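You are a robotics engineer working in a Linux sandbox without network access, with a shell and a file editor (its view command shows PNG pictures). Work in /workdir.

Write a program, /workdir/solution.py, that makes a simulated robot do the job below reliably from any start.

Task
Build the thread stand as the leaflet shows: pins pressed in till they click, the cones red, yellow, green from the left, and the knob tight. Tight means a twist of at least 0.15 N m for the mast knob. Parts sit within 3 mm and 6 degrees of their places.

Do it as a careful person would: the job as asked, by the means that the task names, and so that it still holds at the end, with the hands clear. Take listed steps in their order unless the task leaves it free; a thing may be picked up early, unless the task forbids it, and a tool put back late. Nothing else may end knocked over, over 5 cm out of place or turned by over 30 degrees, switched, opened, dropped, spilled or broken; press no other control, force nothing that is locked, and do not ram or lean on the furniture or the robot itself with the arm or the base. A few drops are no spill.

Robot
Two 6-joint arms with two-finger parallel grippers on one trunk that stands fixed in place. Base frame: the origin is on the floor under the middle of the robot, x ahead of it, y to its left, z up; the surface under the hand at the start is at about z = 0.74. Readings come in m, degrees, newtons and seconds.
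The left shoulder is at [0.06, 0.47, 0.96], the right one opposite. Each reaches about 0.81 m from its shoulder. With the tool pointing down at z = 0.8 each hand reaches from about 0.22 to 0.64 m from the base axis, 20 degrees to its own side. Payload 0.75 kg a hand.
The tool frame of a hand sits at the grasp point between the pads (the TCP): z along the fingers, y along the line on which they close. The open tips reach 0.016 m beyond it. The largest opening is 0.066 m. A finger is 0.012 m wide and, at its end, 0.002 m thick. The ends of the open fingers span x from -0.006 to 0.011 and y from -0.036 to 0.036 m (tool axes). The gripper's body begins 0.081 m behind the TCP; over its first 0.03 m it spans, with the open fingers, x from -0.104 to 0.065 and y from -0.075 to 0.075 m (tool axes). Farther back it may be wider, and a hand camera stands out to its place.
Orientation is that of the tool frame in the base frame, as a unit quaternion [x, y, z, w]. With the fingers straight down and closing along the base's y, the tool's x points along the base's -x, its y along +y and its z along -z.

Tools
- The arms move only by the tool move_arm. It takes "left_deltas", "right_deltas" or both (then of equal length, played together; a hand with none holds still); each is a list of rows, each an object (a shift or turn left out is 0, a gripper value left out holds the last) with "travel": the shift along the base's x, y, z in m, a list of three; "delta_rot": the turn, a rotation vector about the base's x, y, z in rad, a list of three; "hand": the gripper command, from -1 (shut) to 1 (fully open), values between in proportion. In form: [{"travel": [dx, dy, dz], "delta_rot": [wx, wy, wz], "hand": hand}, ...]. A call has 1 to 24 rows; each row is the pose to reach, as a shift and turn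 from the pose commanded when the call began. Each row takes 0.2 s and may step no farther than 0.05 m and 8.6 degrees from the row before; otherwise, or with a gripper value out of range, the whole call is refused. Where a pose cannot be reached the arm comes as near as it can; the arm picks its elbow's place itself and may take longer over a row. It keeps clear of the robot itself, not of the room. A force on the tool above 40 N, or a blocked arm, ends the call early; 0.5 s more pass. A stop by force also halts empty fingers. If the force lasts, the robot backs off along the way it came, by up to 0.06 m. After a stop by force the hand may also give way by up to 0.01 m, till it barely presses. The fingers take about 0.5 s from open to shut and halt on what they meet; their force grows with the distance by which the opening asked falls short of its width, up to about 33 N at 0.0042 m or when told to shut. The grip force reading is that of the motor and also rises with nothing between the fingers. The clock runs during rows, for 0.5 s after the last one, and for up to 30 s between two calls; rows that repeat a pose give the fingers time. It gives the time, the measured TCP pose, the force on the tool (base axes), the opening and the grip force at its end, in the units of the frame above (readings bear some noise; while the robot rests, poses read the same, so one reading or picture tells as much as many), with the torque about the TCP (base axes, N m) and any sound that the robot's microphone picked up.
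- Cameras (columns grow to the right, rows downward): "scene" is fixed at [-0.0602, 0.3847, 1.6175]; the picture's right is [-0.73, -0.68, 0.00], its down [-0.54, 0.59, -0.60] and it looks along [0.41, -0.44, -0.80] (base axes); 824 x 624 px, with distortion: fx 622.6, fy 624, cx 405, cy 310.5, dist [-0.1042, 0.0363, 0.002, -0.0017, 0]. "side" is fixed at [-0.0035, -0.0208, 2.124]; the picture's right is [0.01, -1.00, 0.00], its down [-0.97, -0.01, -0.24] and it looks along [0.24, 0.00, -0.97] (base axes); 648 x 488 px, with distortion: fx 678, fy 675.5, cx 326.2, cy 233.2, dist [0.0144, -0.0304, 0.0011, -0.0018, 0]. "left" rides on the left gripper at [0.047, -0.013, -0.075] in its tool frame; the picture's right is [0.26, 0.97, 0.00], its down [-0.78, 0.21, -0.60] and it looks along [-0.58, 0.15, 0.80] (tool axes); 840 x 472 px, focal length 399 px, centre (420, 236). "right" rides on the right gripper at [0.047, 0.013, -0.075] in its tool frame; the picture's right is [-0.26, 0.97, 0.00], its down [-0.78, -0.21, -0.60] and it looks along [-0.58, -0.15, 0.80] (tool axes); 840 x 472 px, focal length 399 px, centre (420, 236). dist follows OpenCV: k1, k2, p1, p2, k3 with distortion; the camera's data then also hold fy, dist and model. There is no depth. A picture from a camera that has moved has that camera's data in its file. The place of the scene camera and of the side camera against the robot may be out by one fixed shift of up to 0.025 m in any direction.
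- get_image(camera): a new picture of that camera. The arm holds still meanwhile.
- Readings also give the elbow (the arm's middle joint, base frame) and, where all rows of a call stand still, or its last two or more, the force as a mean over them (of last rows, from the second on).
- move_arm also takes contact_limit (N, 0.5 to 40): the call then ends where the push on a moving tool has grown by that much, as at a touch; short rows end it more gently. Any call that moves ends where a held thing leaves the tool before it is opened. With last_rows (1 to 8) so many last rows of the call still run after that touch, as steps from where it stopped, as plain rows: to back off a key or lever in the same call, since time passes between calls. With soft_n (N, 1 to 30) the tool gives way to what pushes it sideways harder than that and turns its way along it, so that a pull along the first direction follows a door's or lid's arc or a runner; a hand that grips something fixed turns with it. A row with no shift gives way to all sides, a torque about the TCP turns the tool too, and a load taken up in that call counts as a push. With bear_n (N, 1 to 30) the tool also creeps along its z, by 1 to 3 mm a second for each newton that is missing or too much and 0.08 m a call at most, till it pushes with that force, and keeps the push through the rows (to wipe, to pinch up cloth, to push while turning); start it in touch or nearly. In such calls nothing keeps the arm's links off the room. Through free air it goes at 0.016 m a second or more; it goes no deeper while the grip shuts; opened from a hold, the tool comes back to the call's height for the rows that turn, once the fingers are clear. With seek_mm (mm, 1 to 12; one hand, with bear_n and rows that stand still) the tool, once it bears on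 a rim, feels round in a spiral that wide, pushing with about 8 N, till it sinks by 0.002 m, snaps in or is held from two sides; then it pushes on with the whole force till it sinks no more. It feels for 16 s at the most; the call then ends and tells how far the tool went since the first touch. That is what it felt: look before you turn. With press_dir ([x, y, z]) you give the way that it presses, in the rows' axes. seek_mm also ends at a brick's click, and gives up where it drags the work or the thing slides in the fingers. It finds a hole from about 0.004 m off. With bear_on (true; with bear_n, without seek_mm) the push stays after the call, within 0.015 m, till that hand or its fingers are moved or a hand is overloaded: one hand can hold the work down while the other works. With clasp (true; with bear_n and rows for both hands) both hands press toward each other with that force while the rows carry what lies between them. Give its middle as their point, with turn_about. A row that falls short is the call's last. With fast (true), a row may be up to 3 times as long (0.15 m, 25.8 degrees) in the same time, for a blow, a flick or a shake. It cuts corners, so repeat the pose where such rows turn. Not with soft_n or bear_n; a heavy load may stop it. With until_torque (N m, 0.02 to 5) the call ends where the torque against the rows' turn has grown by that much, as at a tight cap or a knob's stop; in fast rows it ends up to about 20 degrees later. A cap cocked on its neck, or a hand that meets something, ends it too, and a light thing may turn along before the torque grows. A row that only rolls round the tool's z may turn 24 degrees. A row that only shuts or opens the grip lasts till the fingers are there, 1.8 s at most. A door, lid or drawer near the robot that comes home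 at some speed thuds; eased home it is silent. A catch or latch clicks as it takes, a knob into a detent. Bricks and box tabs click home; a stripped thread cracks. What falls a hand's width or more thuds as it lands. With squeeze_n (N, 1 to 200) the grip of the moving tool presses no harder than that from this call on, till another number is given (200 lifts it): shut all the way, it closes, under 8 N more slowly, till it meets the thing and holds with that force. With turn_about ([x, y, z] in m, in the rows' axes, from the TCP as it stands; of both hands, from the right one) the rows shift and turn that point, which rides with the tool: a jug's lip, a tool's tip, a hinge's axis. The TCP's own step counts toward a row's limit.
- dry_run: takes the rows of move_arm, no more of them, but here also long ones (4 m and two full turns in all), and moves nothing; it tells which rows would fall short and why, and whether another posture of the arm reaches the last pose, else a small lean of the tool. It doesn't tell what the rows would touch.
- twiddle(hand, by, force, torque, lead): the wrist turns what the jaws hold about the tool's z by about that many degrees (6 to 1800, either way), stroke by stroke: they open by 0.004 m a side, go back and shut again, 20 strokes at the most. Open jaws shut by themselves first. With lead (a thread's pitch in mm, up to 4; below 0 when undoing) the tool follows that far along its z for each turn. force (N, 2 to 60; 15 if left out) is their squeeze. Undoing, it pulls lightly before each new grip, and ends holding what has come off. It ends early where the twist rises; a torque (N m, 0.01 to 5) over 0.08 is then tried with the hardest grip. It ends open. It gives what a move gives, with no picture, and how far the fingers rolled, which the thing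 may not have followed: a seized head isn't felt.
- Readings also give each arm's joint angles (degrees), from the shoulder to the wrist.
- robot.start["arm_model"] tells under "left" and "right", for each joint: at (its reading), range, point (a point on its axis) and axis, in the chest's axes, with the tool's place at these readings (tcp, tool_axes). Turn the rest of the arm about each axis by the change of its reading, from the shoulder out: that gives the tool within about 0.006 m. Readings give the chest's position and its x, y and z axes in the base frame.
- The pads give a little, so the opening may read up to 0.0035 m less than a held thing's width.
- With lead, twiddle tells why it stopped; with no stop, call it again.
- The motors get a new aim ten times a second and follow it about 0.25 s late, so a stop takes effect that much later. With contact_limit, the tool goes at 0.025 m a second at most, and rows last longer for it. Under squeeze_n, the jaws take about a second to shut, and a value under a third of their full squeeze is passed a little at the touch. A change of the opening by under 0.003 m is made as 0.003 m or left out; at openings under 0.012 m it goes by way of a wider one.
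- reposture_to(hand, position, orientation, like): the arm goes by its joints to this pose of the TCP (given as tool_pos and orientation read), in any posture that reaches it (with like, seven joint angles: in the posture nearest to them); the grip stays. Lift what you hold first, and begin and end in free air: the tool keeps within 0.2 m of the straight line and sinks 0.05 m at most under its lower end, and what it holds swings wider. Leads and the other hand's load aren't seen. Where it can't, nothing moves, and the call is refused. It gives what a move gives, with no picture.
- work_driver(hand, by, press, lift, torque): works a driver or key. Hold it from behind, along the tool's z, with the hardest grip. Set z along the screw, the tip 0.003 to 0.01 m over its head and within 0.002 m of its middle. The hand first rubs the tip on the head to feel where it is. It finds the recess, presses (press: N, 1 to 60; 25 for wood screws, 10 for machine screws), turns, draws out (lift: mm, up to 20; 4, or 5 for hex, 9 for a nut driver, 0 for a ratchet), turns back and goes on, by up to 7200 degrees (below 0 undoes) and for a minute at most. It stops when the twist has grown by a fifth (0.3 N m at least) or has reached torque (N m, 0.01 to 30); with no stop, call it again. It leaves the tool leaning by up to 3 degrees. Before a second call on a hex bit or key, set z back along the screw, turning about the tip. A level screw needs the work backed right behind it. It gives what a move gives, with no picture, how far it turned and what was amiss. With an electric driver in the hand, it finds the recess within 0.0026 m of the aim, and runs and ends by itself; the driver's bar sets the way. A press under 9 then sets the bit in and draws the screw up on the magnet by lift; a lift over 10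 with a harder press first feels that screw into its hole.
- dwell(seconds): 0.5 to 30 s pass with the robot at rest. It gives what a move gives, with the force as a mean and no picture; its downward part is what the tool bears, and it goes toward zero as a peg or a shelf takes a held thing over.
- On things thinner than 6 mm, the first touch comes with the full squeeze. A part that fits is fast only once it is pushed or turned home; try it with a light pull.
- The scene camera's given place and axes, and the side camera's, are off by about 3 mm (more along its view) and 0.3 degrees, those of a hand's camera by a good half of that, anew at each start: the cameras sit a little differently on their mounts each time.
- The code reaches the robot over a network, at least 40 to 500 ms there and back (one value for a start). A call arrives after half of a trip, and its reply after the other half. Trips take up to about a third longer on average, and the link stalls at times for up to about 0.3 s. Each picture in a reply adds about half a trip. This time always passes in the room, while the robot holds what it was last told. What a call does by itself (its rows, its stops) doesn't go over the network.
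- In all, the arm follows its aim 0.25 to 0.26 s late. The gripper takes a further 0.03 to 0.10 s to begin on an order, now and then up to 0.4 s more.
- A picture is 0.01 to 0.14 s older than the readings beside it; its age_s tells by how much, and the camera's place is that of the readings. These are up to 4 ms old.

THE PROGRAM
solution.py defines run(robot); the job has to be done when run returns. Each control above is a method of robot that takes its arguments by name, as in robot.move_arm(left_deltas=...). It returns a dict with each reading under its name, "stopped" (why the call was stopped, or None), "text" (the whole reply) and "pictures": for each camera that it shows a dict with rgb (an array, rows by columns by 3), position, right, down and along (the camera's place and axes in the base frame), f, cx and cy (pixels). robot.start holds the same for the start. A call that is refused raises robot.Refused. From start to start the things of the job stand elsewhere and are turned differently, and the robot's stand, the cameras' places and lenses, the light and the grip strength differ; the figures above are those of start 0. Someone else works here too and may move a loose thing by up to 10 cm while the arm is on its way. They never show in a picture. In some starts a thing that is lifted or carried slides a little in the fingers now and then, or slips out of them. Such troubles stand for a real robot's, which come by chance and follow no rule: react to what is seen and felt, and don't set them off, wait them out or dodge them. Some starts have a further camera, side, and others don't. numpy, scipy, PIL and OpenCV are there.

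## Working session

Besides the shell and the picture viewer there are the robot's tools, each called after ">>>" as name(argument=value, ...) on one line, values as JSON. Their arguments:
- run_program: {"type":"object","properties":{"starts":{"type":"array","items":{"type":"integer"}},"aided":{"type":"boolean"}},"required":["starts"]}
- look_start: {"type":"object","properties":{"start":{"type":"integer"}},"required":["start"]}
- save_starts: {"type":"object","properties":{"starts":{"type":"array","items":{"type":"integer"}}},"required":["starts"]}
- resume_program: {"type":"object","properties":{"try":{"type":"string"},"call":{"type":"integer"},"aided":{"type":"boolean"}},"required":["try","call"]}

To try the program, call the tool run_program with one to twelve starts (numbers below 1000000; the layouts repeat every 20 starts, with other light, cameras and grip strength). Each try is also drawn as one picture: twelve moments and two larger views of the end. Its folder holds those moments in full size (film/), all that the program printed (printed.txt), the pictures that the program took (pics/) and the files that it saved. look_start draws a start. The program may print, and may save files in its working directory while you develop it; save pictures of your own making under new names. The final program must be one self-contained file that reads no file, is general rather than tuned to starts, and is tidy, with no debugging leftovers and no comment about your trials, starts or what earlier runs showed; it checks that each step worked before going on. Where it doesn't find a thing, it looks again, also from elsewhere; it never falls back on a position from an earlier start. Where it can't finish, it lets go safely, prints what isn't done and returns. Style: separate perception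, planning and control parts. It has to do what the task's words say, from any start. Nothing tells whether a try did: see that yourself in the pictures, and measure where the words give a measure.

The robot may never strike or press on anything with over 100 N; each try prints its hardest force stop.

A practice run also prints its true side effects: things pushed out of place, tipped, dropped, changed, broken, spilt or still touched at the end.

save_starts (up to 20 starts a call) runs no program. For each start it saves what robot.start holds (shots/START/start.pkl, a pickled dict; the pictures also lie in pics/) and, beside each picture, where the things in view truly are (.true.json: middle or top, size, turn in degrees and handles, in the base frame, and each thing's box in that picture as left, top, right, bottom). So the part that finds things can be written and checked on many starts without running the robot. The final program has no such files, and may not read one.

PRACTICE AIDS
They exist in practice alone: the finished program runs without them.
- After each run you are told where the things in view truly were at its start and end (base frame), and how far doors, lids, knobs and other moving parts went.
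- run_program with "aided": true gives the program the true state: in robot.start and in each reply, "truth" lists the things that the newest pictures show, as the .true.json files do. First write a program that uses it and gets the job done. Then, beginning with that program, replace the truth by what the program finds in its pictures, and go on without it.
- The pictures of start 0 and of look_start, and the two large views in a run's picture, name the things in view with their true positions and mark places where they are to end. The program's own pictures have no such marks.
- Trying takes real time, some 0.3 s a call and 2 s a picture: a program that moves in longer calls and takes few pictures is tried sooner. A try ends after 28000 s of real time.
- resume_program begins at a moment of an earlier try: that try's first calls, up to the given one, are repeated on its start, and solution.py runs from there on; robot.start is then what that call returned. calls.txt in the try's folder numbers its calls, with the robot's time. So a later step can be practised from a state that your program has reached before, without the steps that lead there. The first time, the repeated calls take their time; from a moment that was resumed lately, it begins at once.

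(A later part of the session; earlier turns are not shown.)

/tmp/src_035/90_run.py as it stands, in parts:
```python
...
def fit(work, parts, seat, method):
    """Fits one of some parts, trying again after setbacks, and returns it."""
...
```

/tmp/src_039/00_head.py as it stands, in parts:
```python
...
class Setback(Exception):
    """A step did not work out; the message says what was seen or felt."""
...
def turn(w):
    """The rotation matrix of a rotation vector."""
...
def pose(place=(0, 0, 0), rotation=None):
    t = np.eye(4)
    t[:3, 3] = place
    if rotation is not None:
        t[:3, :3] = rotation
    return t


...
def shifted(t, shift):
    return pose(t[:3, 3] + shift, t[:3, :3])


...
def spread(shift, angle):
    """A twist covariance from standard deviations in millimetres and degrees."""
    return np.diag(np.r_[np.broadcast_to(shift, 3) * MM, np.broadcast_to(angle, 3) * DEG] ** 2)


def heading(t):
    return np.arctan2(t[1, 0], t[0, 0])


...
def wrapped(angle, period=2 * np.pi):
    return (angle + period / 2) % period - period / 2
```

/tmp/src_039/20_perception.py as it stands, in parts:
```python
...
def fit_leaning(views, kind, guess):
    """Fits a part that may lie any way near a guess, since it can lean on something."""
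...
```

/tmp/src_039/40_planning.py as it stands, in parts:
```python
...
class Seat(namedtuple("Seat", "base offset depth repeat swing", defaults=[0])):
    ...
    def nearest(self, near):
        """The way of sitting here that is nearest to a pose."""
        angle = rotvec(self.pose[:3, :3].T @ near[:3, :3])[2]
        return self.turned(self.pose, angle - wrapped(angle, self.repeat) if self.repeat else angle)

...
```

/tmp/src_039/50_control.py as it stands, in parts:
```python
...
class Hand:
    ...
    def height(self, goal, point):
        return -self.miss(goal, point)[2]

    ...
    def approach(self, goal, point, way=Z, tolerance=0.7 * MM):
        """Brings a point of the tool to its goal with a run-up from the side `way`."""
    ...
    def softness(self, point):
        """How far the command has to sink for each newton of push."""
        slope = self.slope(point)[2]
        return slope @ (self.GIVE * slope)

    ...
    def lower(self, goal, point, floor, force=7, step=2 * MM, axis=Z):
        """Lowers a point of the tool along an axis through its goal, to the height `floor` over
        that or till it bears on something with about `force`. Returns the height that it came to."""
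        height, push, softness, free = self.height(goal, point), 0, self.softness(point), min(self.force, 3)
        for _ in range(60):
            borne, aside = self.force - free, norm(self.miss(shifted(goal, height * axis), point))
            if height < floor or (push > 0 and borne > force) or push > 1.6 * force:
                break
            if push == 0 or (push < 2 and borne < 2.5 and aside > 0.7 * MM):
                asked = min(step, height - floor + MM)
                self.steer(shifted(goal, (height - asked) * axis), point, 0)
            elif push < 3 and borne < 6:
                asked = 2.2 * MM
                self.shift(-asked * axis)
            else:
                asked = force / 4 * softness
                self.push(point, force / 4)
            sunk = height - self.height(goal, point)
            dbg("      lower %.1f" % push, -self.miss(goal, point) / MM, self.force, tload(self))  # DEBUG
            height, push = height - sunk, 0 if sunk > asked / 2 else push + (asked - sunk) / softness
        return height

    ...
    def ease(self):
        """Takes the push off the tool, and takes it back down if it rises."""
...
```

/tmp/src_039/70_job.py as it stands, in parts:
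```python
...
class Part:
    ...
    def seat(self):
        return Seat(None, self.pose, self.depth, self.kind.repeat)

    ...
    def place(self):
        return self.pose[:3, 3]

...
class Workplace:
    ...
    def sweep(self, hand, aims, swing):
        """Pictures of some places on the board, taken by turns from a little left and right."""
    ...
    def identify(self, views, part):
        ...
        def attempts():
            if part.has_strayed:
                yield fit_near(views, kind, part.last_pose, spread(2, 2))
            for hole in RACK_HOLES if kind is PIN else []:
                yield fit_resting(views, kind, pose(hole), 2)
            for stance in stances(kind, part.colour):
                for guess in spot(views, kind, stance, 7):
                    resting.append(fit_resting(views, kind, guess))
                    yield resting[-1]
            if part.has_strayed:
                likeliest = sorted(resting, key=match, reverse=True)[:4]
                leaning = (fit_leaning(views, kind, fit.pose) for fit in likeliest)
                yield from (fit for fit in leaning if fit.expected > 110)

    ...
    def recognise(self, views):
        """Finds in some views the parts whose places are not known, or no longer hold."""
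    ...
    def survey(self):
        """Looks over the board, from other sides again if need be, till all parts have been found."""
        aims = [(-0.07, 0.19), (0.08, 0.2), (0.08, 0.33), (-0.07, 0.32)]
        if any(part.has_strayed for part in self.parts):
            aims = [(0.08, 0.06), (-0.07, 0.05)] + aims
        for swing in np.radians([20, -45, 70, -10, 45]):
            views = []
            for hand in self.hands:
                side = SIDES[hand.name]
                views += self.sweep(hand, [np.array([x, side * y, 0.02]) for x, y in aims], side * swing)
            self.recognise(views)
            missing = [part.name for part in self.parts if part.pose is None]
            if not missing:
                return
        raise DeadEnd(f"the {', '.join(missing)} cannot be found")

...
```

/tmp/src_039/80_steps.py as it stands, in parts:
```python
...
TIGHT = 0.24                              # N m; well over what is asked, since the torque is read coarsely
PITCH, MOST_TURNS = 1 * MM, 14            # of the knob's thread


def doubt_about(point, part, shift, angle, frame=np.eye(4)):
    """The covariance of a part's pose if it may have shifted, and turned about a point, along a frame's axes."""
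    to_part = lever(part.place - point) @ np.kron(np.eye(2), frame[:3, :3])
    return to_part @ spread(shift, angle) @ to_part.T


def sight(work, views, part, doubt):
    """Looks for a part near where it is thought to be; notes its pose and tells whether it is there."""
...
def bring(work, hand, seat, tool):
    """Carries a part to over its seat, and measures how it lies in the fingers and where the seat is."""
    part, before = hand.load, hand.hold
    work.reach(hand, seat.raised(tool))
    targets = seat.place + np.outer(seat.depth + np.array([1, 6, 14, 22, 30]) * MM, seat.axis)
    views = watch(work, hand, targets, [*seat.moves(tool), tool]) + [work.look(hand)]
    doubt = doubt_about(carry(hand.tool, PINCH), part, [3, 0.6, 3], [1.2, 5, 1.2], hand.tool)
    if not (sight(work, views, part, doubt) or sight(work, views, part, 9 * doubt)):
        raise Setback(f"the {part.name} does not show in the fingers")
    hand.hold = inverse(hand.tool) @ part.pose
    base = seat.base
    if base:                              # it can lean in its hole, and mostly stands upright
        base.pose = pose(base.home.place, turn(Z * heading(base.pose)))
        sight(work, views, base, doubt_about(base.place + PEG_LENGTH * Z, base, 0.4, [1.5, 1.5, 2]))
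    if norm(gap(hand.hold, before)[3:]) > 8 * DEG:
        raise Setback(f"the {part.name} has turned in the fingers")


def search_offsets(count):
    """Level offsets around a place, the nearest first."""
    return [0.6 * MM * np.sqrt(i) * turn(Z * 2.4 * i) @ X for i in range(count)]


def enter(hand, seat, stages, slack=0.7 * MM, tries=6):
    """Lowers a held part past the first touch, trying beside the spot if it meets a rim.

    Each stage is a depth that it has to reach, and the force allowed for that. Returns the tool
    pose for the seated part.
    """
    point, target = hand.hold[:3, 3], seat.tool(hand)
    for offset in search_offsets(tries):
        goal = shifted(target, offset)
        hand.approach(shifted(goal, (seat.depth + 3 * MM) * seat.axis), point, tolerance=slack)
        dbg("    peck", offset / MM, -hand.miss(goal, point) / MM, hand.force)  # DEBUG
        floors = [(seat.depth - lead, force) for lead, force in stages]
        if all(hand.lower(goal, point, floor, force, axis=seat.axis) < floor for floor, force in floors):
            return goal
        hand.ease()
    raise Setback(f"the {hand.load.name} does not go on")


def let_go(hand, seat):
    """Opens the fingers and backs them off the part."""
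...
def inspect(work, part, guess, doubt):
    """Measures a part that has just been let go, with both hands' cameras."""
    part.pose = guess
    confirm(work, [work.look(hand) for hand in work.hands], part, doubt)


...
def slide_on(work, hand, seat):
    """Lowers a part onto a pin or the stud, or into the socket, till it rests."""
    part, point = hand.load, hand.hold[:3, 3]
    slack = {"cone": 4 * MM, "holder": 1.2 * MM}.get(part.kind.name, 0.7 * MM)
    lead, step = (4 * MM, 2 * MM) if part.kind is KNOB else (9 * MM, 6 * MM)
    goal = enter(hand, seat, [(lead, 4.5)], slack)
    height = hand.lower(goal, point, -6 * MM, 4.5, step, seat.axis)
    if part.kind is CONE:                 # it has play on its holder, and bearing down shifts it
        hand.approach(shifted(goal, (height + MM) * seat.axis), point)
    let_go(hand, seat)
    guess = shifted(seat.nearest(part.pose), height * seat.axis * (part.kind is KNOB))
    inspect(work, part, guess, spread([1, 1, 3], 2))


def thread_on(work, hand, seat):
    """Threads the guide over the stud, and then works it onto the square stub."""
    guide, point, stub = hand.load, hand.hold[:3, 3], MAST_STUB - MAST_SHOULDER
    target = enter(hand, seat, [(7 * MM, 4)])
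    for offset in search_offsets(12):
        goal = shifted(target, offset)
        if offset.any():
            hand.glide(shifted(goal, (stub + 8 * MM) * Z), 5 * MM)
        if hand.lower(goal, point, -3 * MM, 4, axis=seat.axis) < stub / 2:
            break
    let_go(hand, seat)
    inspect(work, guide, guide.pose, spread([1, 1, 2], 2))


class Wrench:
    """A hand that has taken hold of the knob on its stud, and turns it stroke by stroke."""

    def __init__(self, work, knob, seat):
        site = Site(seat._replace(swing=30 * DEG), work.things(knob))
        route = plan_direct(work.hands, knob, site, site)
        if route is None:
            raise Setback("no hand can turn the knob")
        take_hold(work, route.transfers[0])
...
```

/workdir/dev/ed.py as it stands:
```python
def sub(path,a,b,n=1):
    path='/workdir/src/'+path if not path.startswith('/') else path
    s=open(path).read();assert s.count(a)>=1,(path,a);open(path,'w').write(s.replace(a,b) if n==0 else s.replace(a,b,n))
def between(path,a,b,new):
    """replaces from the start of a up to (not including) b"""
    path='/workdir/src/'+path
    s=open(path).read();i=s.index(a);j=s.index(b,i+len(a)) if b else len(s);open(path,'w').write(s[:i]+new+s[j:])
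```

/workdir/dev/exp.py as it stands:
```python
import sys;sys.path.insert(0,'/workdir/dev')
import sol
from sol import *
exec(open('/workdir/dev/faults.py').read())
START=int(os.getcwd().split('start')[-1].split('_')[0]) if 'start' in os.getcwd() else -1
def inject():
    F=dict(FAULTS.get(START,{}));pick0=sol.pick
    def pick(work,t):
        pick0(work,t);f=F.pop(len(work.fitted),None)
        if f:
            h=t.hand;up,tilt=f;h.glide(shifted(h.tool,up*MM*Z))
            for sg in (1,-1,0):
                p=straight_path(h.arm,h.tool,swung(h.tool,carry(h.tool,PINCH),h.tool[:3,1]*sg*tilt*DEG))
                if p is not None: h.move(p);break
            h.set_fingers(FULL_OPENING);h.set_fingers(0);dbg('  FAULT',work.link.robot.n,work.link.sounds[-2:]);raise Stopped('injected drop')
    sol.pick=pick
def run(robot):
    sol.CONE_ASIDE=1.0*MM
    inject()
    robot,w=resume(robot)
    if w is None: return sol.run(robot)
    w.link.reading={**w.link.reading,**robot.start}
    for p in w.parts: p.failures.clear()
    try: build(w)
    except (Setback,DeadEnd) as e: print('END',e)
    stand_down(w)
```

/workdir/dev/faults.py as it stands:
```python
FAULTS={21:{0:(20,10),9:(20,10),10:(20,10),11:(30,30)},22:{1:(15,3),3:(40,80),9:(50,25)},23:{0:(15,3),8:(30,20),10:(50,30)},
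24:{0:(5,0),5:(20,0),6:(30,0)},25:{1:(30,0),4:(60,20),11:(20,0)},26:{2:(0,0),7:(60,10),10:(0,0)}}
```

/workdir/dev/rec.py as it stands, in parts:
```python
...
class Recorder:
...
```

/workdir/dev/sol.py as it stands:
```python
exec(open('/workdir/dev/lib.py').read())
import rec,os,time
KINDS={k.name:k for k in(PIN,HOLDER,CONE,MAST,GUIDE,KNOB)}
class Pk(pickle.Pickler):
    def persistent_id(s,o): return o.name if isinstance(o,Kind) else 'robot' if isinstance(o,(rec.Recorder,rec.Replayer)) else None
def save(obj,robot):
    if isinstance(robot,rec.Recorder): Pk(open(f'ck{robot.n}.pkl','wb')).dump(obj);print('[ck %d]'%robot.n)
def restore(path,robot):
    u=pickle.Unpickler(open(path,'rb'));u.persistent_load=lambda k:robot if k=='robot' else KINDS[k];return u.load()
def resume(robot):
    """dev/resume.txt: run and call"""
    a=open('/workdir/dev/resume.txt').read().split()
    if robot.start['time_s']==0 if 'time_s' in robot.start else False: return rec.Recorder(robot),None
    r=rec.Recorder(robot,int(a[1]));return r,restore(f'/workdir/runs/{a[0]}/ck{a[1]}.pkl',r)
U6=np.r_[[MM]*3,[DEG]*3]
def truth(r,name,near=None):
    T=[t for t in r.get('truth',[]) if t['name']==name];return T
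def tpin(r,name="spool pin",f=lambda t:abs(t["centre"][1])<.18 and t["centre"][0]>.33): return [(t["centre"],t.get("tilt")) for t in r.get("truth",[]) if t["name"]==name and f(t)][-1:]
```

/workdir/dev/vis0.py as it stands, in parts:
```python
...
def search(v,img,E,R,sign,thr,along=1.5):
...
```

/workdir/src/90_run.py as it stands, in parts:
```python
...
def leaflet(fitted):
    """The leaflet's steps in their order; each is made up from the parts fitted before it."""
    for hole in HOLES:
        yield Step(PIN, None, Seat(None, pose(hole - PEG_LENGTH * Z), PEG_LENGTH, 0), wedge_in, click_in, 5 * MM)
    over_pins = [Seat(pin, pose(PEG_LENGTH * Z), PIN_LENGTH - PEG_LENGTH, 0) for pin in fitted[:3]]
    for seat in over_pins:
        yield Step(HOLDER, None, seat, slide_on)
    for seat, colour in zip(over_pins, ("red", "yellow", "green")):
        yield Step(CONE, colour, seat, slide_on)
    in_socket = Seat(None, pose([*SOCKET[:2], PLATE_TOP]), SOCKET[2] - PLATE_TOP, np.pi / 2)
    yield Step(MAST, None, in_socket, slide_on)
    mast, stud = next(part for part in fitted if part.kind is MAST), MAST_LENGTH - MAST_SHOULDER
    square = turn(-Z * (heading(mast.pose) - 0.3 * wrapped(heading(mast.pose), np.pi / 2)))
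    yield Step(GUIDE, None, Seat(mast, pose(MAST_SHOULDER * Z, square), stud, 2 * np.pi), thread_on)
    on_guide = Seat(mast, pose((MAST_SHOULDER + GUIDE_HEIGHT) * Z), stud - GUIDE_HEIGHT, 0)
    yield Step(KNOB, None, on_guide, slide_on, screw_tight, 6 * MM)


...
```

View /tmp/m.png

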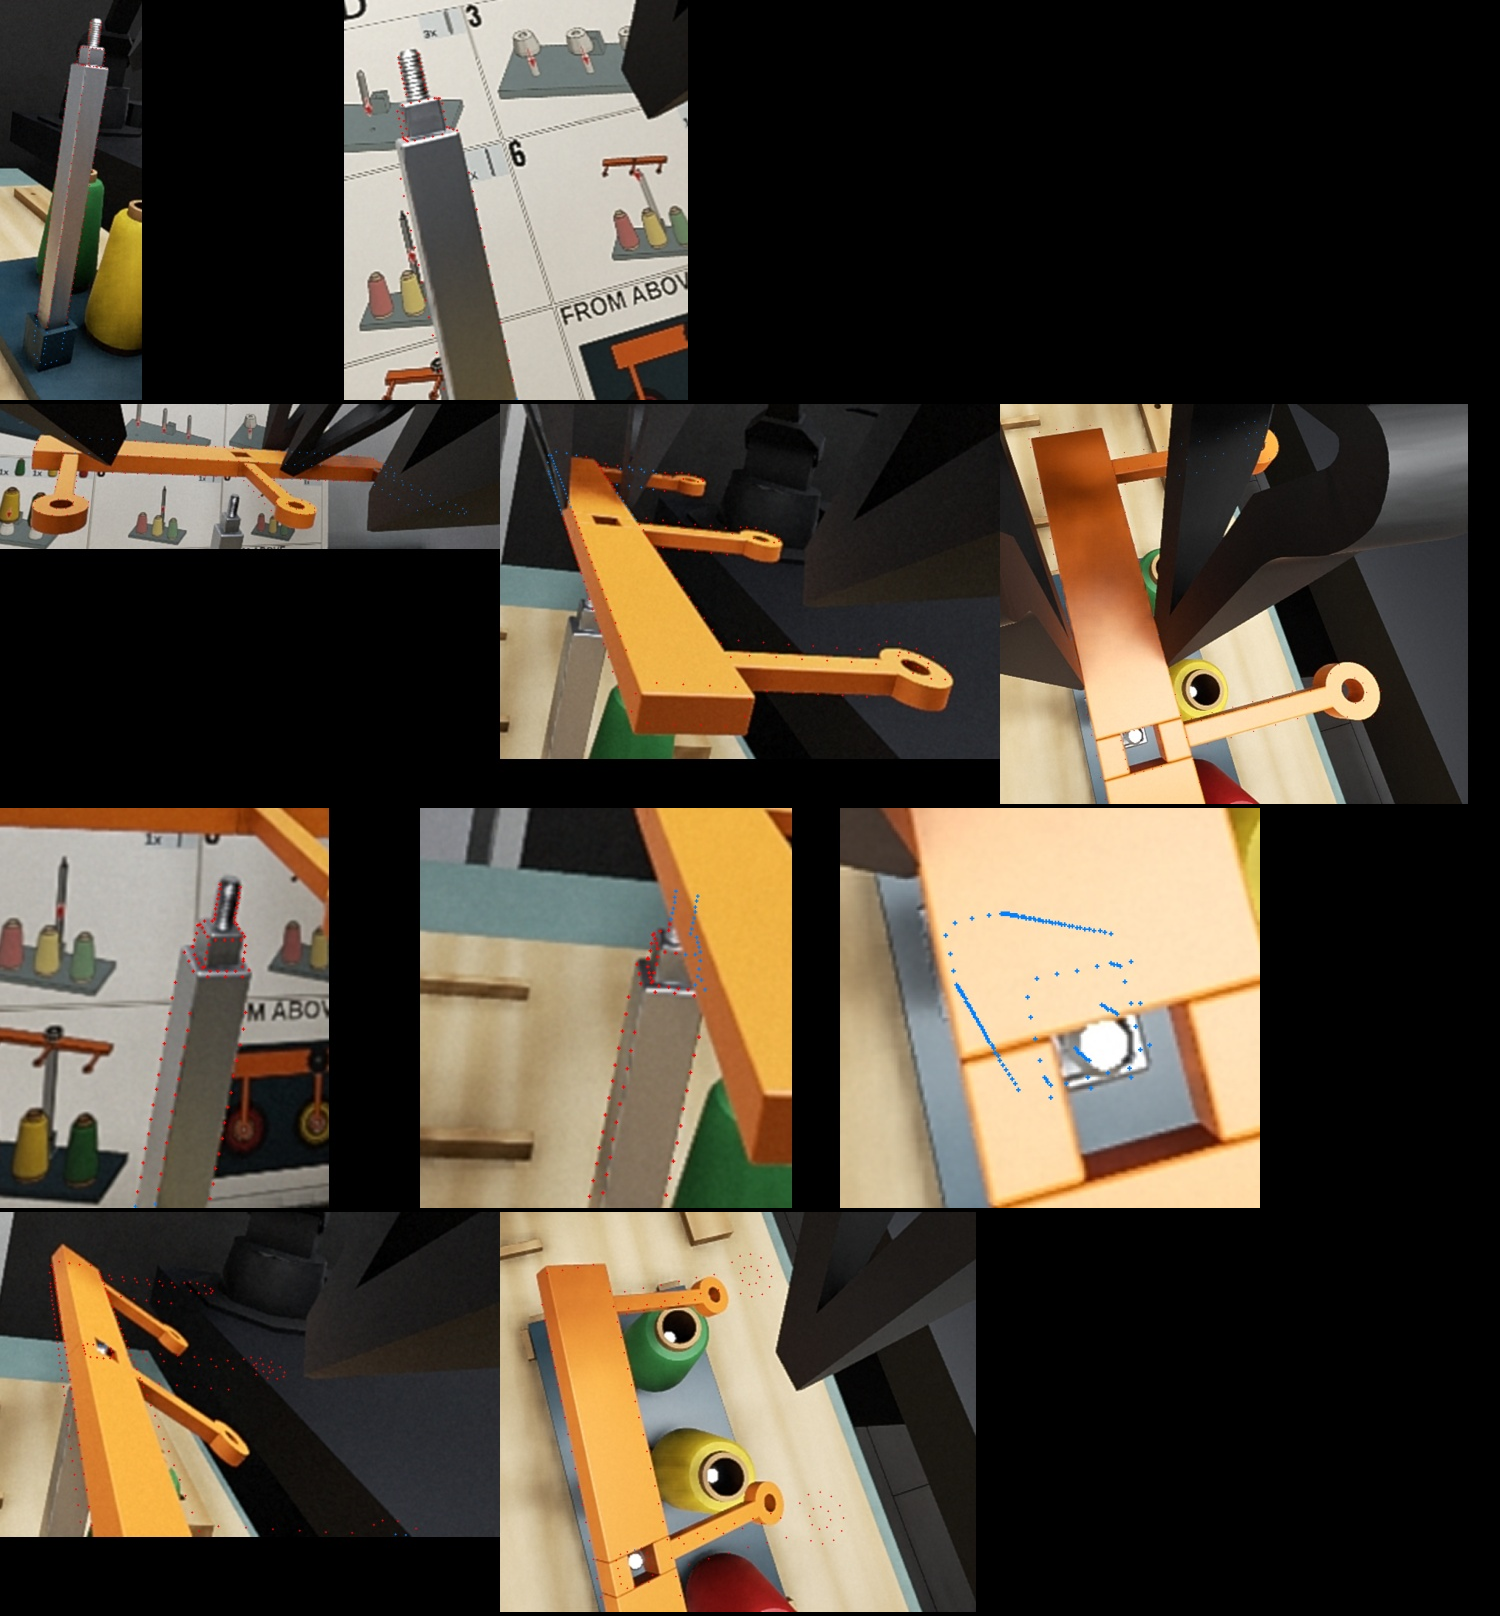

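```bash
cd /workdir; cat > dev/thread2.py <<'E'
import sys,glob,re;sys.path.insert(0,'/workdir/dev')
import numpy as np
for run in sorted(glob.glob('runs/03[5-9]*')+glob.glob('runs/040*')):
    D=open(run+'/dbg.txt').read()
    a=re.search(r'STEP 9 .*?(?=STEP 10|\Z)',D,re.S);m=re.search(r'STEP 10 .*?(?=STEP 11|\Z)',D,re.S)
    if not m or 'peck' not in m.group(0): continue
    A=a.group(0);M=m.group(0)
    h0=float(re.findall(r'seated \[([^\]]*)\]',A)[-1].split()[-1])
    ty=[float(x) for x in re.findall(r', (-?[\d.]+)\)\n',A)][-1]
    i=M.index('peck');pre=M[:i].split('\n')
    sm=[l for l in pre if 'sight mast' in l][-1];sg=[l for l in pre if 'sight thread' in l][-1]
    d=float(re.search(r'\[([^\]]*)\]',sm).group(1).split()[-1])
    gy=re.findall(r'lower [^\n]*\(\[([^\]]*)\], (\d+), (-?[\d.]+)\)',M[i:])[0]
    print(run[5:].ljust(12),'true mast %5.1f h0 %5.1f h1 %5.1f target %5.1f guide true %5.1f tilt %s'%((ty+45)%90-45,h0,h0+d,.3*h0+d,float(gy[2])+90,gy[1]),sg[22:80])
E
python dev/thread2.py
```

```text
035_start13  true mast   0.0 h0  -1.7 h1  -1.5 target  -0.3 guide true   0.0 tilt 1 0.7 342 [ 0.39  0.14  1.3  -0.12 -0.65 -0.53] [0, 0, 0] s0
035_start14  true mast  -2.0 h0   0.4 h1  -0.3 target  -0.6 guide true   0.0 tilt 1 0.77 370 [-0.26 -0.15  0.98 -0.06 -0.06  0.21] [0, 0, 0] s
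035_start3   true mast  -1.0 h0   0.6 h1  -0.9 target  -1.3 guide true  -1.0 tilt 1 0.81 393 [-0.5   1.2   0.33 -0.07 -0.35  0.35] [0, 0, 0] s
035_start4   true mast  -1.0 h0  -2.0 h1  -2.2 target  -0.8 guide true  -1.0 tilt 0 0.81 334 [ 0.   -0.71  0.21  0.04 -0.07 -0.26] [0, 0, 0] s
035_start5   true mast   0.0 h0   0.1 h1  -1.2 target  -1.2 guide true  -1.0 tilt 1 0.71 372 [ 0.39  0.54  1.   -0.19 -0.29  0.04] [0, 0, 0] s
036_start17  true mast  -1.0 h0   0.8 h1  -1.4 target  -2.0 guide true  -2.0 tilt 1 0.77 374 [ 0.33  0.21 -0.27 -0.32  0.38 -0.53] [0, 0, 0] s
036_start8   true mast  -2.0 h0   0.4 h1  -2.5 target  -2.8 guide true  -3.0 tilt 1 0.68 401 [ 0.95  0.26 -0.28 -2.86 -1.26  0.09] [0, 0, 0] s
036_start9   true mast  -1.0 h0   1.4 h1  -0.7 target  -1.7 guide true  -1.0 tilt 1 0.6 399 [-0.26 -0.94 -1.58 -1.89 -0.09 -0.24] [0, 0, 0] s0
037_start15  true mast  -1.0 h0   0.7 h1   1.4 target   0.9 guide true   1.0 tilt 0 0.85 361 [-0.25 -0.11  0.09 -0.14  0.21  0.18] [0, 0, 0] s
037_start20  true mast   2.0 h0   1.4 h1   0.2 target  -0.8 guide true  -1.0 tilt 1 0.68 349 [-0.38 -0.45  0.99 -0.28 -0.   -0.22] [0, 0, 0] s
038_start16  true mast   0.0 h0  -1.3 h1  -2.5 target  -1.5 guide true  -2.0 tilt 1 0.83 388 [-0.16  0.64  0.12  0.05 -0.12  0.11] [0, 0, 0] s
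038_start18  true mast  -2.0 h0  -1.7 h1  -2.9 target  -1.8 guide true  -2.0 tilt 1 0.84 396 [-0.39  0.03  0.8  -0.05  0.06 -0.38] [0, 0, 0] s
038_start19  true mast  -1.0 h0   1.5 h1  -1.8 target  -2.8 guide true  -3.0 tilt 0 0.69 394 [ 0.61 -0.56  0.65  0.05 -0.23 -0.14] [0, 0, 0] s
039_start21  true mast   0.0 h0  -1.5 h1  -2.9 target  -1.8 guide true  -2.0 tilt 1 0.83 386 [-0.32 -0.98 -0.13 -0.19 -0.07  0.19] [0, 0, 0] s
039_start22  true mast  -2.0 h0   1.9 h1  -1.4 target  -2.7 guide true  -3.0 tilt 1 0.57 350 [ 0.86 -0.69  1.47 -0.39 -0.64  0.05] [0, 0, 0] s
039_start23  true mast  -1.0 h0   0.8 h1  -1.9 target  -2.4 guide true  -2.0 tilt 1 0.79 397 [ 0.22  0.7   0.29  0.18 -0.5   0.16] [0, 0, 0] s
039_start24  true mast   0.0 h0   1.6 h1  -0.5 target  -1.6 guide true  -1.0 tilt 2 0.63 346 [ 0.17 -0.53  2.01  0.53 -0.65 -0.09] [0, 0, 0] s
039_start25  true mast  -1.0 h0   1.1 h1  -3.0 target  -3.8 guide true  -4.0 tilt 0 0.84 400 [ 0.17  0.85  0.29  0.09 -0.24 -0.16] [0, 0, 0] s
040_start27  true mast  -2.0 h0  -1.5 h1  -3.0 target  -1.9 guide true  -2.0 tilt 1 0.76 356 [-0.55  0.54  0.62 -0.19 -0.06  0.4 ] [0, 0, 0] s
040_start28  true mast  -1.0 h0   1.6 h1  -1.6 target  -2.8 guide true  -3.0 tilt 1 0.64 378 [ 0.91 -0.55  2.08  0.22 -0.75 -0.12] [0, 0, 0] s
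040_start29  true mast  -1.0 h0   0.4 h1  -1.1 target  -1.3 guide true  -2.0 tilt 1 0.83 378 [ 0.26  0.62  0.81 -0.09 -0.67  0.27] [0, 0, 0] s
```

```bash
cd /workdir; python - <<'E'
import sys;sys.path.insert(0,'dev')
from ed import *
sub('50_control.py','''        height, push, softness, free = self.height(goal, point), 0, self.softness(point), min(self.force, 3)
''','''        height, push, softness, free = self.height(goal, point), 0, self.softness(point), np.clip(self.force, 0, 3)
''')
sub('50_control.py','(push > 0 and borne > force)','(push > 1 and borne > force)')
sub('80_steps.py','''        base.pose = pose(base.home.place, turn(Z * heading(base.pose)))
        sight(work, views, base, doubt_about(base.place + PEG_LENGTH * Z, base, 0.4, [1.5, 1.5, 2]))
''','''        base.pose = base.home.nearest(base.pose)
        sight(work, views, base, doubt_about(base.place + PEG_LENGTH * Z, base, 0.4, [1.5, 1.5, 0.1]))
''')
between('80_steps.py','''    for offset in search_offsets(12):''','''class Wrench''','''    for offset in search_offsets(6):
        goal = shifted(target, offset)
        if offset.any():
            hand.approach(shifted(goal, (stub + 4 * MM) * Z), point)
        if hand.lower(goal, point, -3 * MM, 4, axis=seat.axis) < 0.7 * stub:
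            let_go(hand, seat)
            return inspect(work, guide, seat.pose, spread([1, 1, 2], 2))
        hand.ease()
    raise Setback("the thread guide does not go onto the square stub")


''')
sub('90_run.py','''    square = turn(-Z * (heading(mast.pose) - 0.3 * wrapped(heading(mast.pose), np.pi / 2)))
''','''    square = turn(-Z * heading(in_socket.nearest(mast.pose)))
''')
E
grep -n "heading(" src/*.py; grep -n "def approach" -A12 src/50_control.py
```

```text
src/00_head.py:113:def heading(t):
src/70_job.py:169:            return hand.arm.strain(v.q) + abs(wrapped(heading(upright) - bearing)) + 2 * lean(upright)
src/80_steps.py:318:    mast.pose = pose(mast.home.place, turn(Z * heading(mast.pose)))
src/80_steps.py:324:    dbg("   top", (guide.place - SOCKET)[:2] / MM, round(heading(guide.pose) / DEG, 1), (knob.place - guide.place) / MM, tload(hand, KNOB), tload(hand, GUIDE))  # DEBUG
src/80_steps.py:325:    return (guide.place - SOCKET) * [1, 1, 0], heading(guide.pose)
src/90_run.py:28:    square = turn(-Z * heading(in_socket.nearest(mast.pose)))
190:    def approach(self, goal, point, way=Z, tolerance=0.7 * MM):
191-        """Brings a point of the tool to its goal with a run-up from the side `way`."""
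192-        across = unit(np.cross(Z, carry(goal, point) - self.arm.shoulder))
193-        for tries in range(4):
194-            self.glide(shifted(goal, 19 * MM * way + 3 * MM * across), 8 * MM)
195-            self.glide(shifted(goal, 9 * MM * way + 1 * MM * across), 5 * MM)
196-            for distance, aside in ((5, 0.4), (2.3, 0), (0, 0)):
197-                self.steer(shifted(goal, (distance * way + aside * across) * MM), point)
198-            if norm(np.cross(self.miss(goal, point), way)) < tolerance * (1 + tries / 3):
199-                return
200-
201-    # ---- in touch ----
202-
```

```bash
cd /workdir; python - <<'E'
import sys;sys.path.insert(0,'dev')
from ed import *
between('80_steps.py','''def thread_on''','''class Wrench''','')
sub('80_steps.py','''    slack = {"cone": 4 * MM, "holder": 1.2 * MM}.get(part.kind.name, 0.7 * MM)
    lead, step = (4 * MM, 2 * MM) if part.kind is KNOB else (9 * MM, 6 * MM)
''','''    slack, lead, step = np.array(SLIDING[part.kind.name]) * MM
''')
sub('80_steps.py','''    """Lowers a part onto a pin or the stud, or into the socket, till it rests."""''','''    """Lowers a part onto a pin or the mast, or into the socket, till it rests."""''')
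sub('80_steps.py','''PITCH, MOST_TURNS = 1 * MM, 14            # of the knob's thread
''','''PITCH, MOST_TURNS = 1 * MM, 14            # of the knob's thread
# For the parts that slide on, in millimetres: how far aside they may start, how far past the first
# touch the last rim lies behind them, and by what steps they are lowered from there.
SLIDING = {"holder": (1.2, 9, 6), "cone": (4, 9, 6), "mast": (0.7, 9, 6), "thread guide": (0.7, 16, 2),
           "knob": (0.7, 4, 2)}
''')
sub('80_steps.py','slack=0.7 * MM, tries=6','slack=0.7 * MM, tries=6')
sub('90_run.py','thread_on','slide_on')
sub('20_perception.py','XXXX','') if 0 else 0
sub('70_job.py','''                likeliest = sorted(resting, key=match, reverse=True)[:4]
                leaning = (fit_leaning(views, kind, fit.pose) for fit in likeliest)
''','''                likeliest = [fit.pose for fit in sorted(resting, key=match, reverse=True)[:4]]
                leaning = (fit_leaning(views, kind, t) for t in [part.last_pose] + likeliest)
''')
between('70_job.py','''        aims = [(-0.07, 0.19)''','''            self.recognise(views)''','''        spots = [(-0.07, 0.19), (0.08, 0.2), (0.08, 0.33), (-0.07, 0.32)]
        if any(part.has_strayed for part in self.parts):
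            spots = [(0.08, 0.06), (-0.07, 0.05)] + spots
        for swing in np.radians([20, -45, 70, -10, 45]):
            lost = [part.last_pose[:3, 3] for part in self.parts if part.pose is None and part.has_strayed]
            aloft, views = [place for place in lost if place[2] > CONE_HEIGHT], []
            for hand in self.hands:
                side = SIDES[hand.name]
                aims = 2 * aloft + [np.array([x, side * y, 0.02]) for x, y in spots]
                views += self.sweep(hand, aims, side * swing)
''')
E
sed -n '/def survey/,/def begin/p' src/70_job.py; ls runs/040_start28/*.pkl; grep -n "^91[0-9]\|^92[0-9]" runs/040_start28/calls.txt | cut -c1-150; cat dev/sv3.py
```

```text
    def survey(self):
        """Looks over the board, from other sides again if need be, till all parts have been found."""
        spots = [(-0.07, 0.19), (0.08, 0.2), (0.08, 0.33), (-0.07, 0.32)]
        if any(part.has_strayed for part in self.parts):
            spots = [(0.08, 0.06), (-0.07, 0.05)] + spots
        for swing in np.radians([20, -45, 70, -10, 45]):
            lost = [part.last_pose[:3, 3] for part in self.parts if part.pose is None and part.has_strayed]
            aloft, views = [place for place in lost if place[2] > CONE_HEIGHT], []
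            for hand in self.hands:
                side = SIDES[hand.name]
                aims = 2 * aloft + [np.array([x, side * y, 0.02]) for x, y in spots]
                views += self.sweep(hand, aims, side * swing)
            self.recognise(views)
            missing = [part.name for part in self.parts if part.pose is None]
            if not missing:
                return
        raise DeadEnd(f"the {', '.join(missing)} cannot be found")

    def begin(self):
runs/040_start28/ck114.pkl
runs/040_start28/ck203.pkl
runs/040_start28/ck276.pkl
runs/040_start28/ck369.pkl
runs/040_start28/ck419.pkl
runs/040_start28/ck46.pkl
runs/040_start28/ck476.pkl
runs/040_start28/ck549.pkl
runs/040_start28/ck616.pkl
runs/040_start28/ck762.pkl
runs/040_start28/ck810.pkl
runs/040_start28/log.pkl
runs/040_start28/rc1005.pkl
runs/040_start28/rc1031.pkl
runs/040_start28/rc1057.pkl
runs/040_start28/rc46.pkl
runs/040_start28/rc947.pkl
runs/040_start28/rc973.pkl
910:910 1542.2 s move_arm
911:911 1543.4 s move_arm
912:912 1544.6 s move_arm
913:913 1546.4 s move_arm
914:914 1548.9 s move_arm
915:915 1550.3 s move_arm
916:916 1550.5 s get_image
917:917 1551.1 s get_image
918:918 1556.4 s move_arm
919:919 1557.6 s move_arm
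920:920 1558.7 s move_arm
921:921 1559.9 s move_arm
922:922 1563.8 s move_arm
923:923 1567.7 s move_arm
924:924 1568.0 s get_image
925:925 1571.2 s move_arm
926:926 1571.5 s get_image
927:927 1575.3 s move_arm
928:928 1575.6 s get_image
929:929 1578.5 s move_arm
import sys;sys.path.insert(0,'/workdir/dev')
from sv2 import *
sol.dump_survey=lambda *a:0
if '-v' not in sys.argv: sol.dbg=lambda *a:0
for p in [a for a in sys.argv[1:] if a!='-v']:
    w,V,T=load_rc(p);lost=[q for q in w.parts if q.pose is None];t0=time.time();M={}
    f0=w.identify
    def idf(v,q):
        f=f0(v,q);M[q]=f and match(f);return f
    w.identify=idf;w.recognise(V)
    print(p[5:],'%.0fs'%(time.time()-t0),' '.join(q.name[:3]+(':--' if q.pose is None else ':%.2f/%.1f'%(M[q],err(q.kind,q.pose,T)[0])+(' t%.0f/%s'%(lean(q.pose)/DEG,err(q.kind,q.pose,T)[1]) if q.last_pose is not None else '')) for q in M))
```

```bash
cd /workdir; python - <<'E'
import sys;sys.path.insert(0,'dev')
import sol
w,V=sol.restore('runs/040_start28/rc947.pkl',None)
import rec
w.link.robot=rec.Recorder.__new__(rec.Recorder)
sol.Pk(open('runs/040_start28/ck947.pkl','wb')).dump(w)
print([(p.name,p.pose is None) for p in w.parts])
E
echo "040_start28 947" > dev/resume.txt
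sed -i '/sol.CONE_ASIDE/d; s/    try: build(w)/    try: regroup(w);build(w)/' dev/exp.py; tail -9 dev/exp.py
```

```text
[('red cone', False), ('yellow cone', False), ('green cone', False), ('thread guide', True), ('mast', False), ('holder', False), ('holder', False), ('holder', False), ('knob', False), ('pin', False), ('pin', False), ('pin', False)]
def run(robot):
    inject()
    robot,w=resume(robot)
    if w is None: return sol.run(robot)
    w.link.reading={**w.link.reading,**robot.start}
    for p in w.parts: p.failures.clear()
    try: regroup(w);build(w)
    except (Setback,DeadEnd) as e: print('END',e)
    stand_down(w)
```

>>> resume_program(try="runs/040_start28", call=947, aided=true)

```text
start 28: the program ran to its end; ended at 2215 s after 250 calls; force stops 0; side effects: none; picture: runs/041_start28/film.png
truly, at the start (base frame, m): cone holder middle [0.337, -0.144, 0.764], turned -117.0 degrees; serger cone middle [0.441, 0.237, 0.801], turned 26.0 degrees; cone holder middle [0.345, -0.24, 0.764], turned -90.0 degrees; serger cone middle [0.529, 0.316, 0.801], turned 30.0 degrees; cone holder middle [0.345, -0.31, 0.764], turned -90.0 degrees; serger cone middle [0.328, 0.252, 0.801], turned -148.0 degrees; square mast middle [0.43, -0.238, 0.766], turned 2.0 degrees; thread guide middle [0.509, -0.235, 0.763], turned 90.0 degrees; spool pin middle [0.27, -0.17, 0.795], turned -90.0 degrees; spool pin middle [0.27, -0.23, 0.795], turned -90.0 degrees; spool pin middle [0.27, -0.29, 0.795], turned -90.0 degrees; mast knob middle [0.332, 0.338, 0.757], turned -138.0 degrees; stand base middle [0.372, 0.03, 0.772], turned -90.0 degrees; cone stand board middle [0.38, 0.03, 0.751], turned -90.0 degrees; thread stand leaflet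 middle [0.625, 0.03, 0.883], turned -90.0 degrees
truly, at the end (base frame, m): cone holder middle [0.352, 0.031, 0.78], turned -120.0 degrees; serger cone middle [0.352, 0.116, 0.817], turned -5.0 degrees; cone holder middle [0.353, 0.114, 0.78], turned -156.0 degrees; serger cone middle [0.352, 0.029, 0.817], turned 0.0 degrees; cone holder middle [0.351, -0.055, 0.78], turned -76.0 degrees; serger cone middle [0.352, -0.055, 0.817], turned -105.0 degrees; square mast middle [0.415, 0.03, 0.868], turned 0.0 degrees; thread guide middle [0.386, 0.03, 0.954], turned -90.0 degrees; spool pin middle [0.352, 0.115, 0.798], turned -152.0 degrees; spool pin middle [0.352, 0.03, 0.798], turned -111.0 degrees; spool pin middle [0.352, -0.055, 0.798], turned -80.0 degrees; mast knob middle [0.415, 0.03, 0.967], turned 65.0 degrees; orange t-shirt middle [0.371, 0.576, 0.777], its own corners (two of the hem, then the upper outer ends) [[0.375, 0.497, 0.746], [0.367, 0.569, 0.746], [0.469, 0.625, 0.746], [0.294, 0.521, 0.746]], the middle of its top edge [0.394, 0.66, 0.75], 20% lying open; dryer basket middle [0.38, 0.573, 0.785], turned 0.0 degrees
```

```bash
cd /workdir; cut -c1-200 runs/041_start28/dbg.txt | grep -v stroke | head -90
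```

```text
      try 0.83 490 [ 42.37   1.59 215.81] -0.3936843108382575 True
   identify thread guide [(0.83, 28, 490)]
   found thread guide 0.83 [ 44.39   1.44 212.02] 28.10165771340118 s001
STEP 10 thread guide 985 1674.1
  fetch thread guide left 0.39 0.36 [ 58.11  18.76  88.39 -25.81  41.57  -6.42] [ 47.97  33.52  59.86   7.83  74.46 -41.59] 
   sight thread guide 0.77 138 [ 0.37  0.46  0.33  0.02 -0.42  0.16] [0] s002
   width 0.023 hold err [ 0.53 -0.97 -1.24 -0.01  0.38  0.48]
   sight thread guide 0.84 320 [-0.07 -1.18  0.16 -0.21 -0.75  0.09] [0, 0, 0] s003
   sight mast 0.77 85 [-0.07 -0.08  0.42  0.03  0.11  0.01] [0, 0, 0] s004
    peck [0. 0. 0.] [-0.51 -0.51 24.95] 2.8
      lower 0.0 [-0.27 -0.64 24.8 ] 1.5 ([0.386, 0.029, 0.979], 1, -90.0)
      lower 0.9 [ 0.41 -0.31 24.5 ] 3.1 ([0.387, 0.03, 0.978], 1, -90.0)
      lower 1.8 [ 0.62 -0.31 23.69] 1.7 ([0.387, 0.03, 0.977], 1, -90.0)
      lower 2.4 [ 0.67 -0.07 20.92] 2.4 ([0.387, 0.03, 0.975], 1, -90.0)
      lower 0.0 [ 0.67 -0.07 21.01] 1.8 ([0.387, 0.03, 0.975], 1, -90.0)
      lower 1.0 [ 0.23  0.64 16.73] 1.3 ([0.387, 0.03, 0.971], 1, -90.0)
      lower 0.0 [ 0.36  0.55 14.33] 2.0 ([0.387, 0.03, 0.968], 1, -90.0)
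      lower 0.0 [ 0.21  0.53 12.31] 1.2 ([0.387, 0.03, 0.966], 1, -90.0)
      lower 0.0 [-0.3   0.14 10.16] 0.6 ([0.386, 0.03, 0.964], 1, -90.0)
      lower 0.0 [-0.51  0.28  7.63] 1.3 ([0.386, 0.03, 0.962], 1, -90.0)
      lower 0.0 [-0.72  0.56  4.55] -0.2 ([0.386, 0.03, 0.959], 1, -90.0)
      lower 0.0 [-0.38  0.44  3.28] 1.2 ([0.386, 0.03, 0.957], 1, -90.0)
      lower 0.0 [-0.04  0.15  1.8 ] 0.1 ([0.386, 0.03, 0.956], 1, -90.0)
      lower 0.0 [ 0.48 -0.32  1.38] 2.3 ([0.387, 0.03, 0.955], 1, -90.0)
      lower 0.8 [ 0.68 -0.77  1.23] 5.4 ([0.387, 0.029, 0.955], 1, -90.0)
   sight thread guide 0.81 286 [ 0.3  -0.    0.96 -0.17 -0.91  0.1 ] [0, 0] s005
   seated [ 0.3  -0.    0.96 -0.17 -0.91  0.1 ] mid [0.24 0.01] 1036
STEP 11 knob 1036 1783.7
  fetch knob left 0.77 0.36 [ 36.97  20.08 128.88 -25.36  37.04 134.36] [51.88 33.32 57.81 -0.36 72.58 -4.8 ] 
   sight knob 0.65 59 [-0.17  0.25 -0.13  0.01 -0.02  0.  ] [0] s006
   width 0.0281 hold err [-0.65  1.79  0.69  0.14  0.27 -0.36]
   sight knob 0.64 110 [ 0.68 -1.37  0.44  0.18  0.22 -0.  ] [0, 1, 0] s007
   sight mast 0.82 152 [-0.39  0.07  0.   -0.19  0.17  0.  ] [0, 1, 0] s008
    peck [0. 0. 0.] [ 0.39 -0.22 17.7 ] 2.7
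      lower 0.0 [-0.12 -0.08 16.36] 3.0 ([0.415, 0.03, 0.981], 1, 95.0)
      lower 0.0 [-0.21 -0.64 15.95] 3.2 ([0.415, 0.03, 0.981], 1, 95.0)
      lower 0.8 [-0.28 -0.45 14.29] 2.6 ([0.415, 0.03, 0.979], 1, 95.0)
      lower 0.0 [-0.17 -0.46 14.07] 2.7 ([0.415, 0.03, 0.979], 1, 95.0)
      lower 0.9 [ 0.07 -0.53 12.27] 2.8 ([0.415, 0.03, 0.977], 1, 95.0)
      lower 0.0 [ 0.11 -0.54 11.75] 2.9 ([0.415, 0.03, 0.977], 1, 95.0)
      lower 0.8 [-0.12  0.19  7.8 ] 3.0 ([0.415, 0.031, 0.973], 0, 96.0)
      lower 0.0 [ 0.34 -0.15  7.78] 7.0 ([0.415, 0.031, 0.973], 0, 96.0)
      lower 1.0 [ 0.35 -0.14  7.72] 6.7 ([0.415, 0.031, 0.973], 0, 96.0)
      lower 2.1 [ 0.44 -0.22  7.77] 7.2 ([0.415, 0.031, 0.973], 0, 96.0)
      lower 3.3 [ 0.45 -0.14  7.77] 2.5 ([0.415, 0.031, 0.973], 0, 96.0)
      lower 4.4 [0.13 0.17 7.76] 1.3 ([0.415, 0.031, 0.973], 0, 96.0)
      lower 5.5 [0.13 0.17 7.76] 5.5 ([0.415, 0.031, 0.973], 0, 96.0)
      lower 6.7 [-0.03  0.34  7.67] 4.8 ([0.415, 0.031, 0.973], 0, 96.0)
   sight knob 0.73 130 [-0.72 -0.68 -0.21  0.89  0.23 -0.  ] [1, 1] s009
   seated [-0.7  -0.65  7.46  0.89  0.23 -0.01] mid [-0.64 -0.75] 1084
   sight knob 0.59 59 [-0.17  0.18 -0.24  0.41  0.96  0.01] [1] s010
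   width 0.027 hold err [-1.02  0.14 -1.88  0.03  0.67 -0.13]
      lower 0.0 [-0.83  0.25  7.02] 1.9 
      lower 1.0 [-0.34 -0.05  7.01] 0.3 
      lower 2.0 [ 1.32 -1.21  7.1 ] 4.9 
      lower 3.3 [ 2.35 -2.39  6.96] 9.7 
   arc 80.0 -65.0 6.9642069484796565
   sight mast 0.78 177 [ 0.32 -0.13  0.02 -0.1  -0.51 -0.55] [1, 0, 0] s011
   sight thread guide 0.81 328 [-0.11 -0.26  2.65 -0.16 -0.64 -2.56] [1, 0, 0] s012
   sight knob 0.61 91 [-0.09  0.66  2.85 -0.16 -0.51 -0.  ] [1, 0, 0] s013
   top [-1.43 -0.06] -3.1 [-0.05  0.94  8.8 ] ([0.414, 0.031, 0.968], 0, 62.0) ([0.385, 0.032, 0.956], 0, -93.0)
   sight mast 0.82 157 [-0.15  0.1   0.04  0.08 -0.11  0.18] [1, 0, 0] s014
   sight thread guide 0.85 342 [ 0.24 -0.05  1.13 -0.16 -0.58  0.25] [1, 0, 0] s015
   sight knob 0.78 144 [ 0.12  0.5   1.39  0.32 -0.26  0.  ] [1, 0, 0] s016
   top [-0.26 -0.22] -0.1 [-0.13  0.53  8.86] ([0.415, 0.03, 0.967], 0, 65.0) ([0.386, 0.03, 0.954], 0, -90.0)
```

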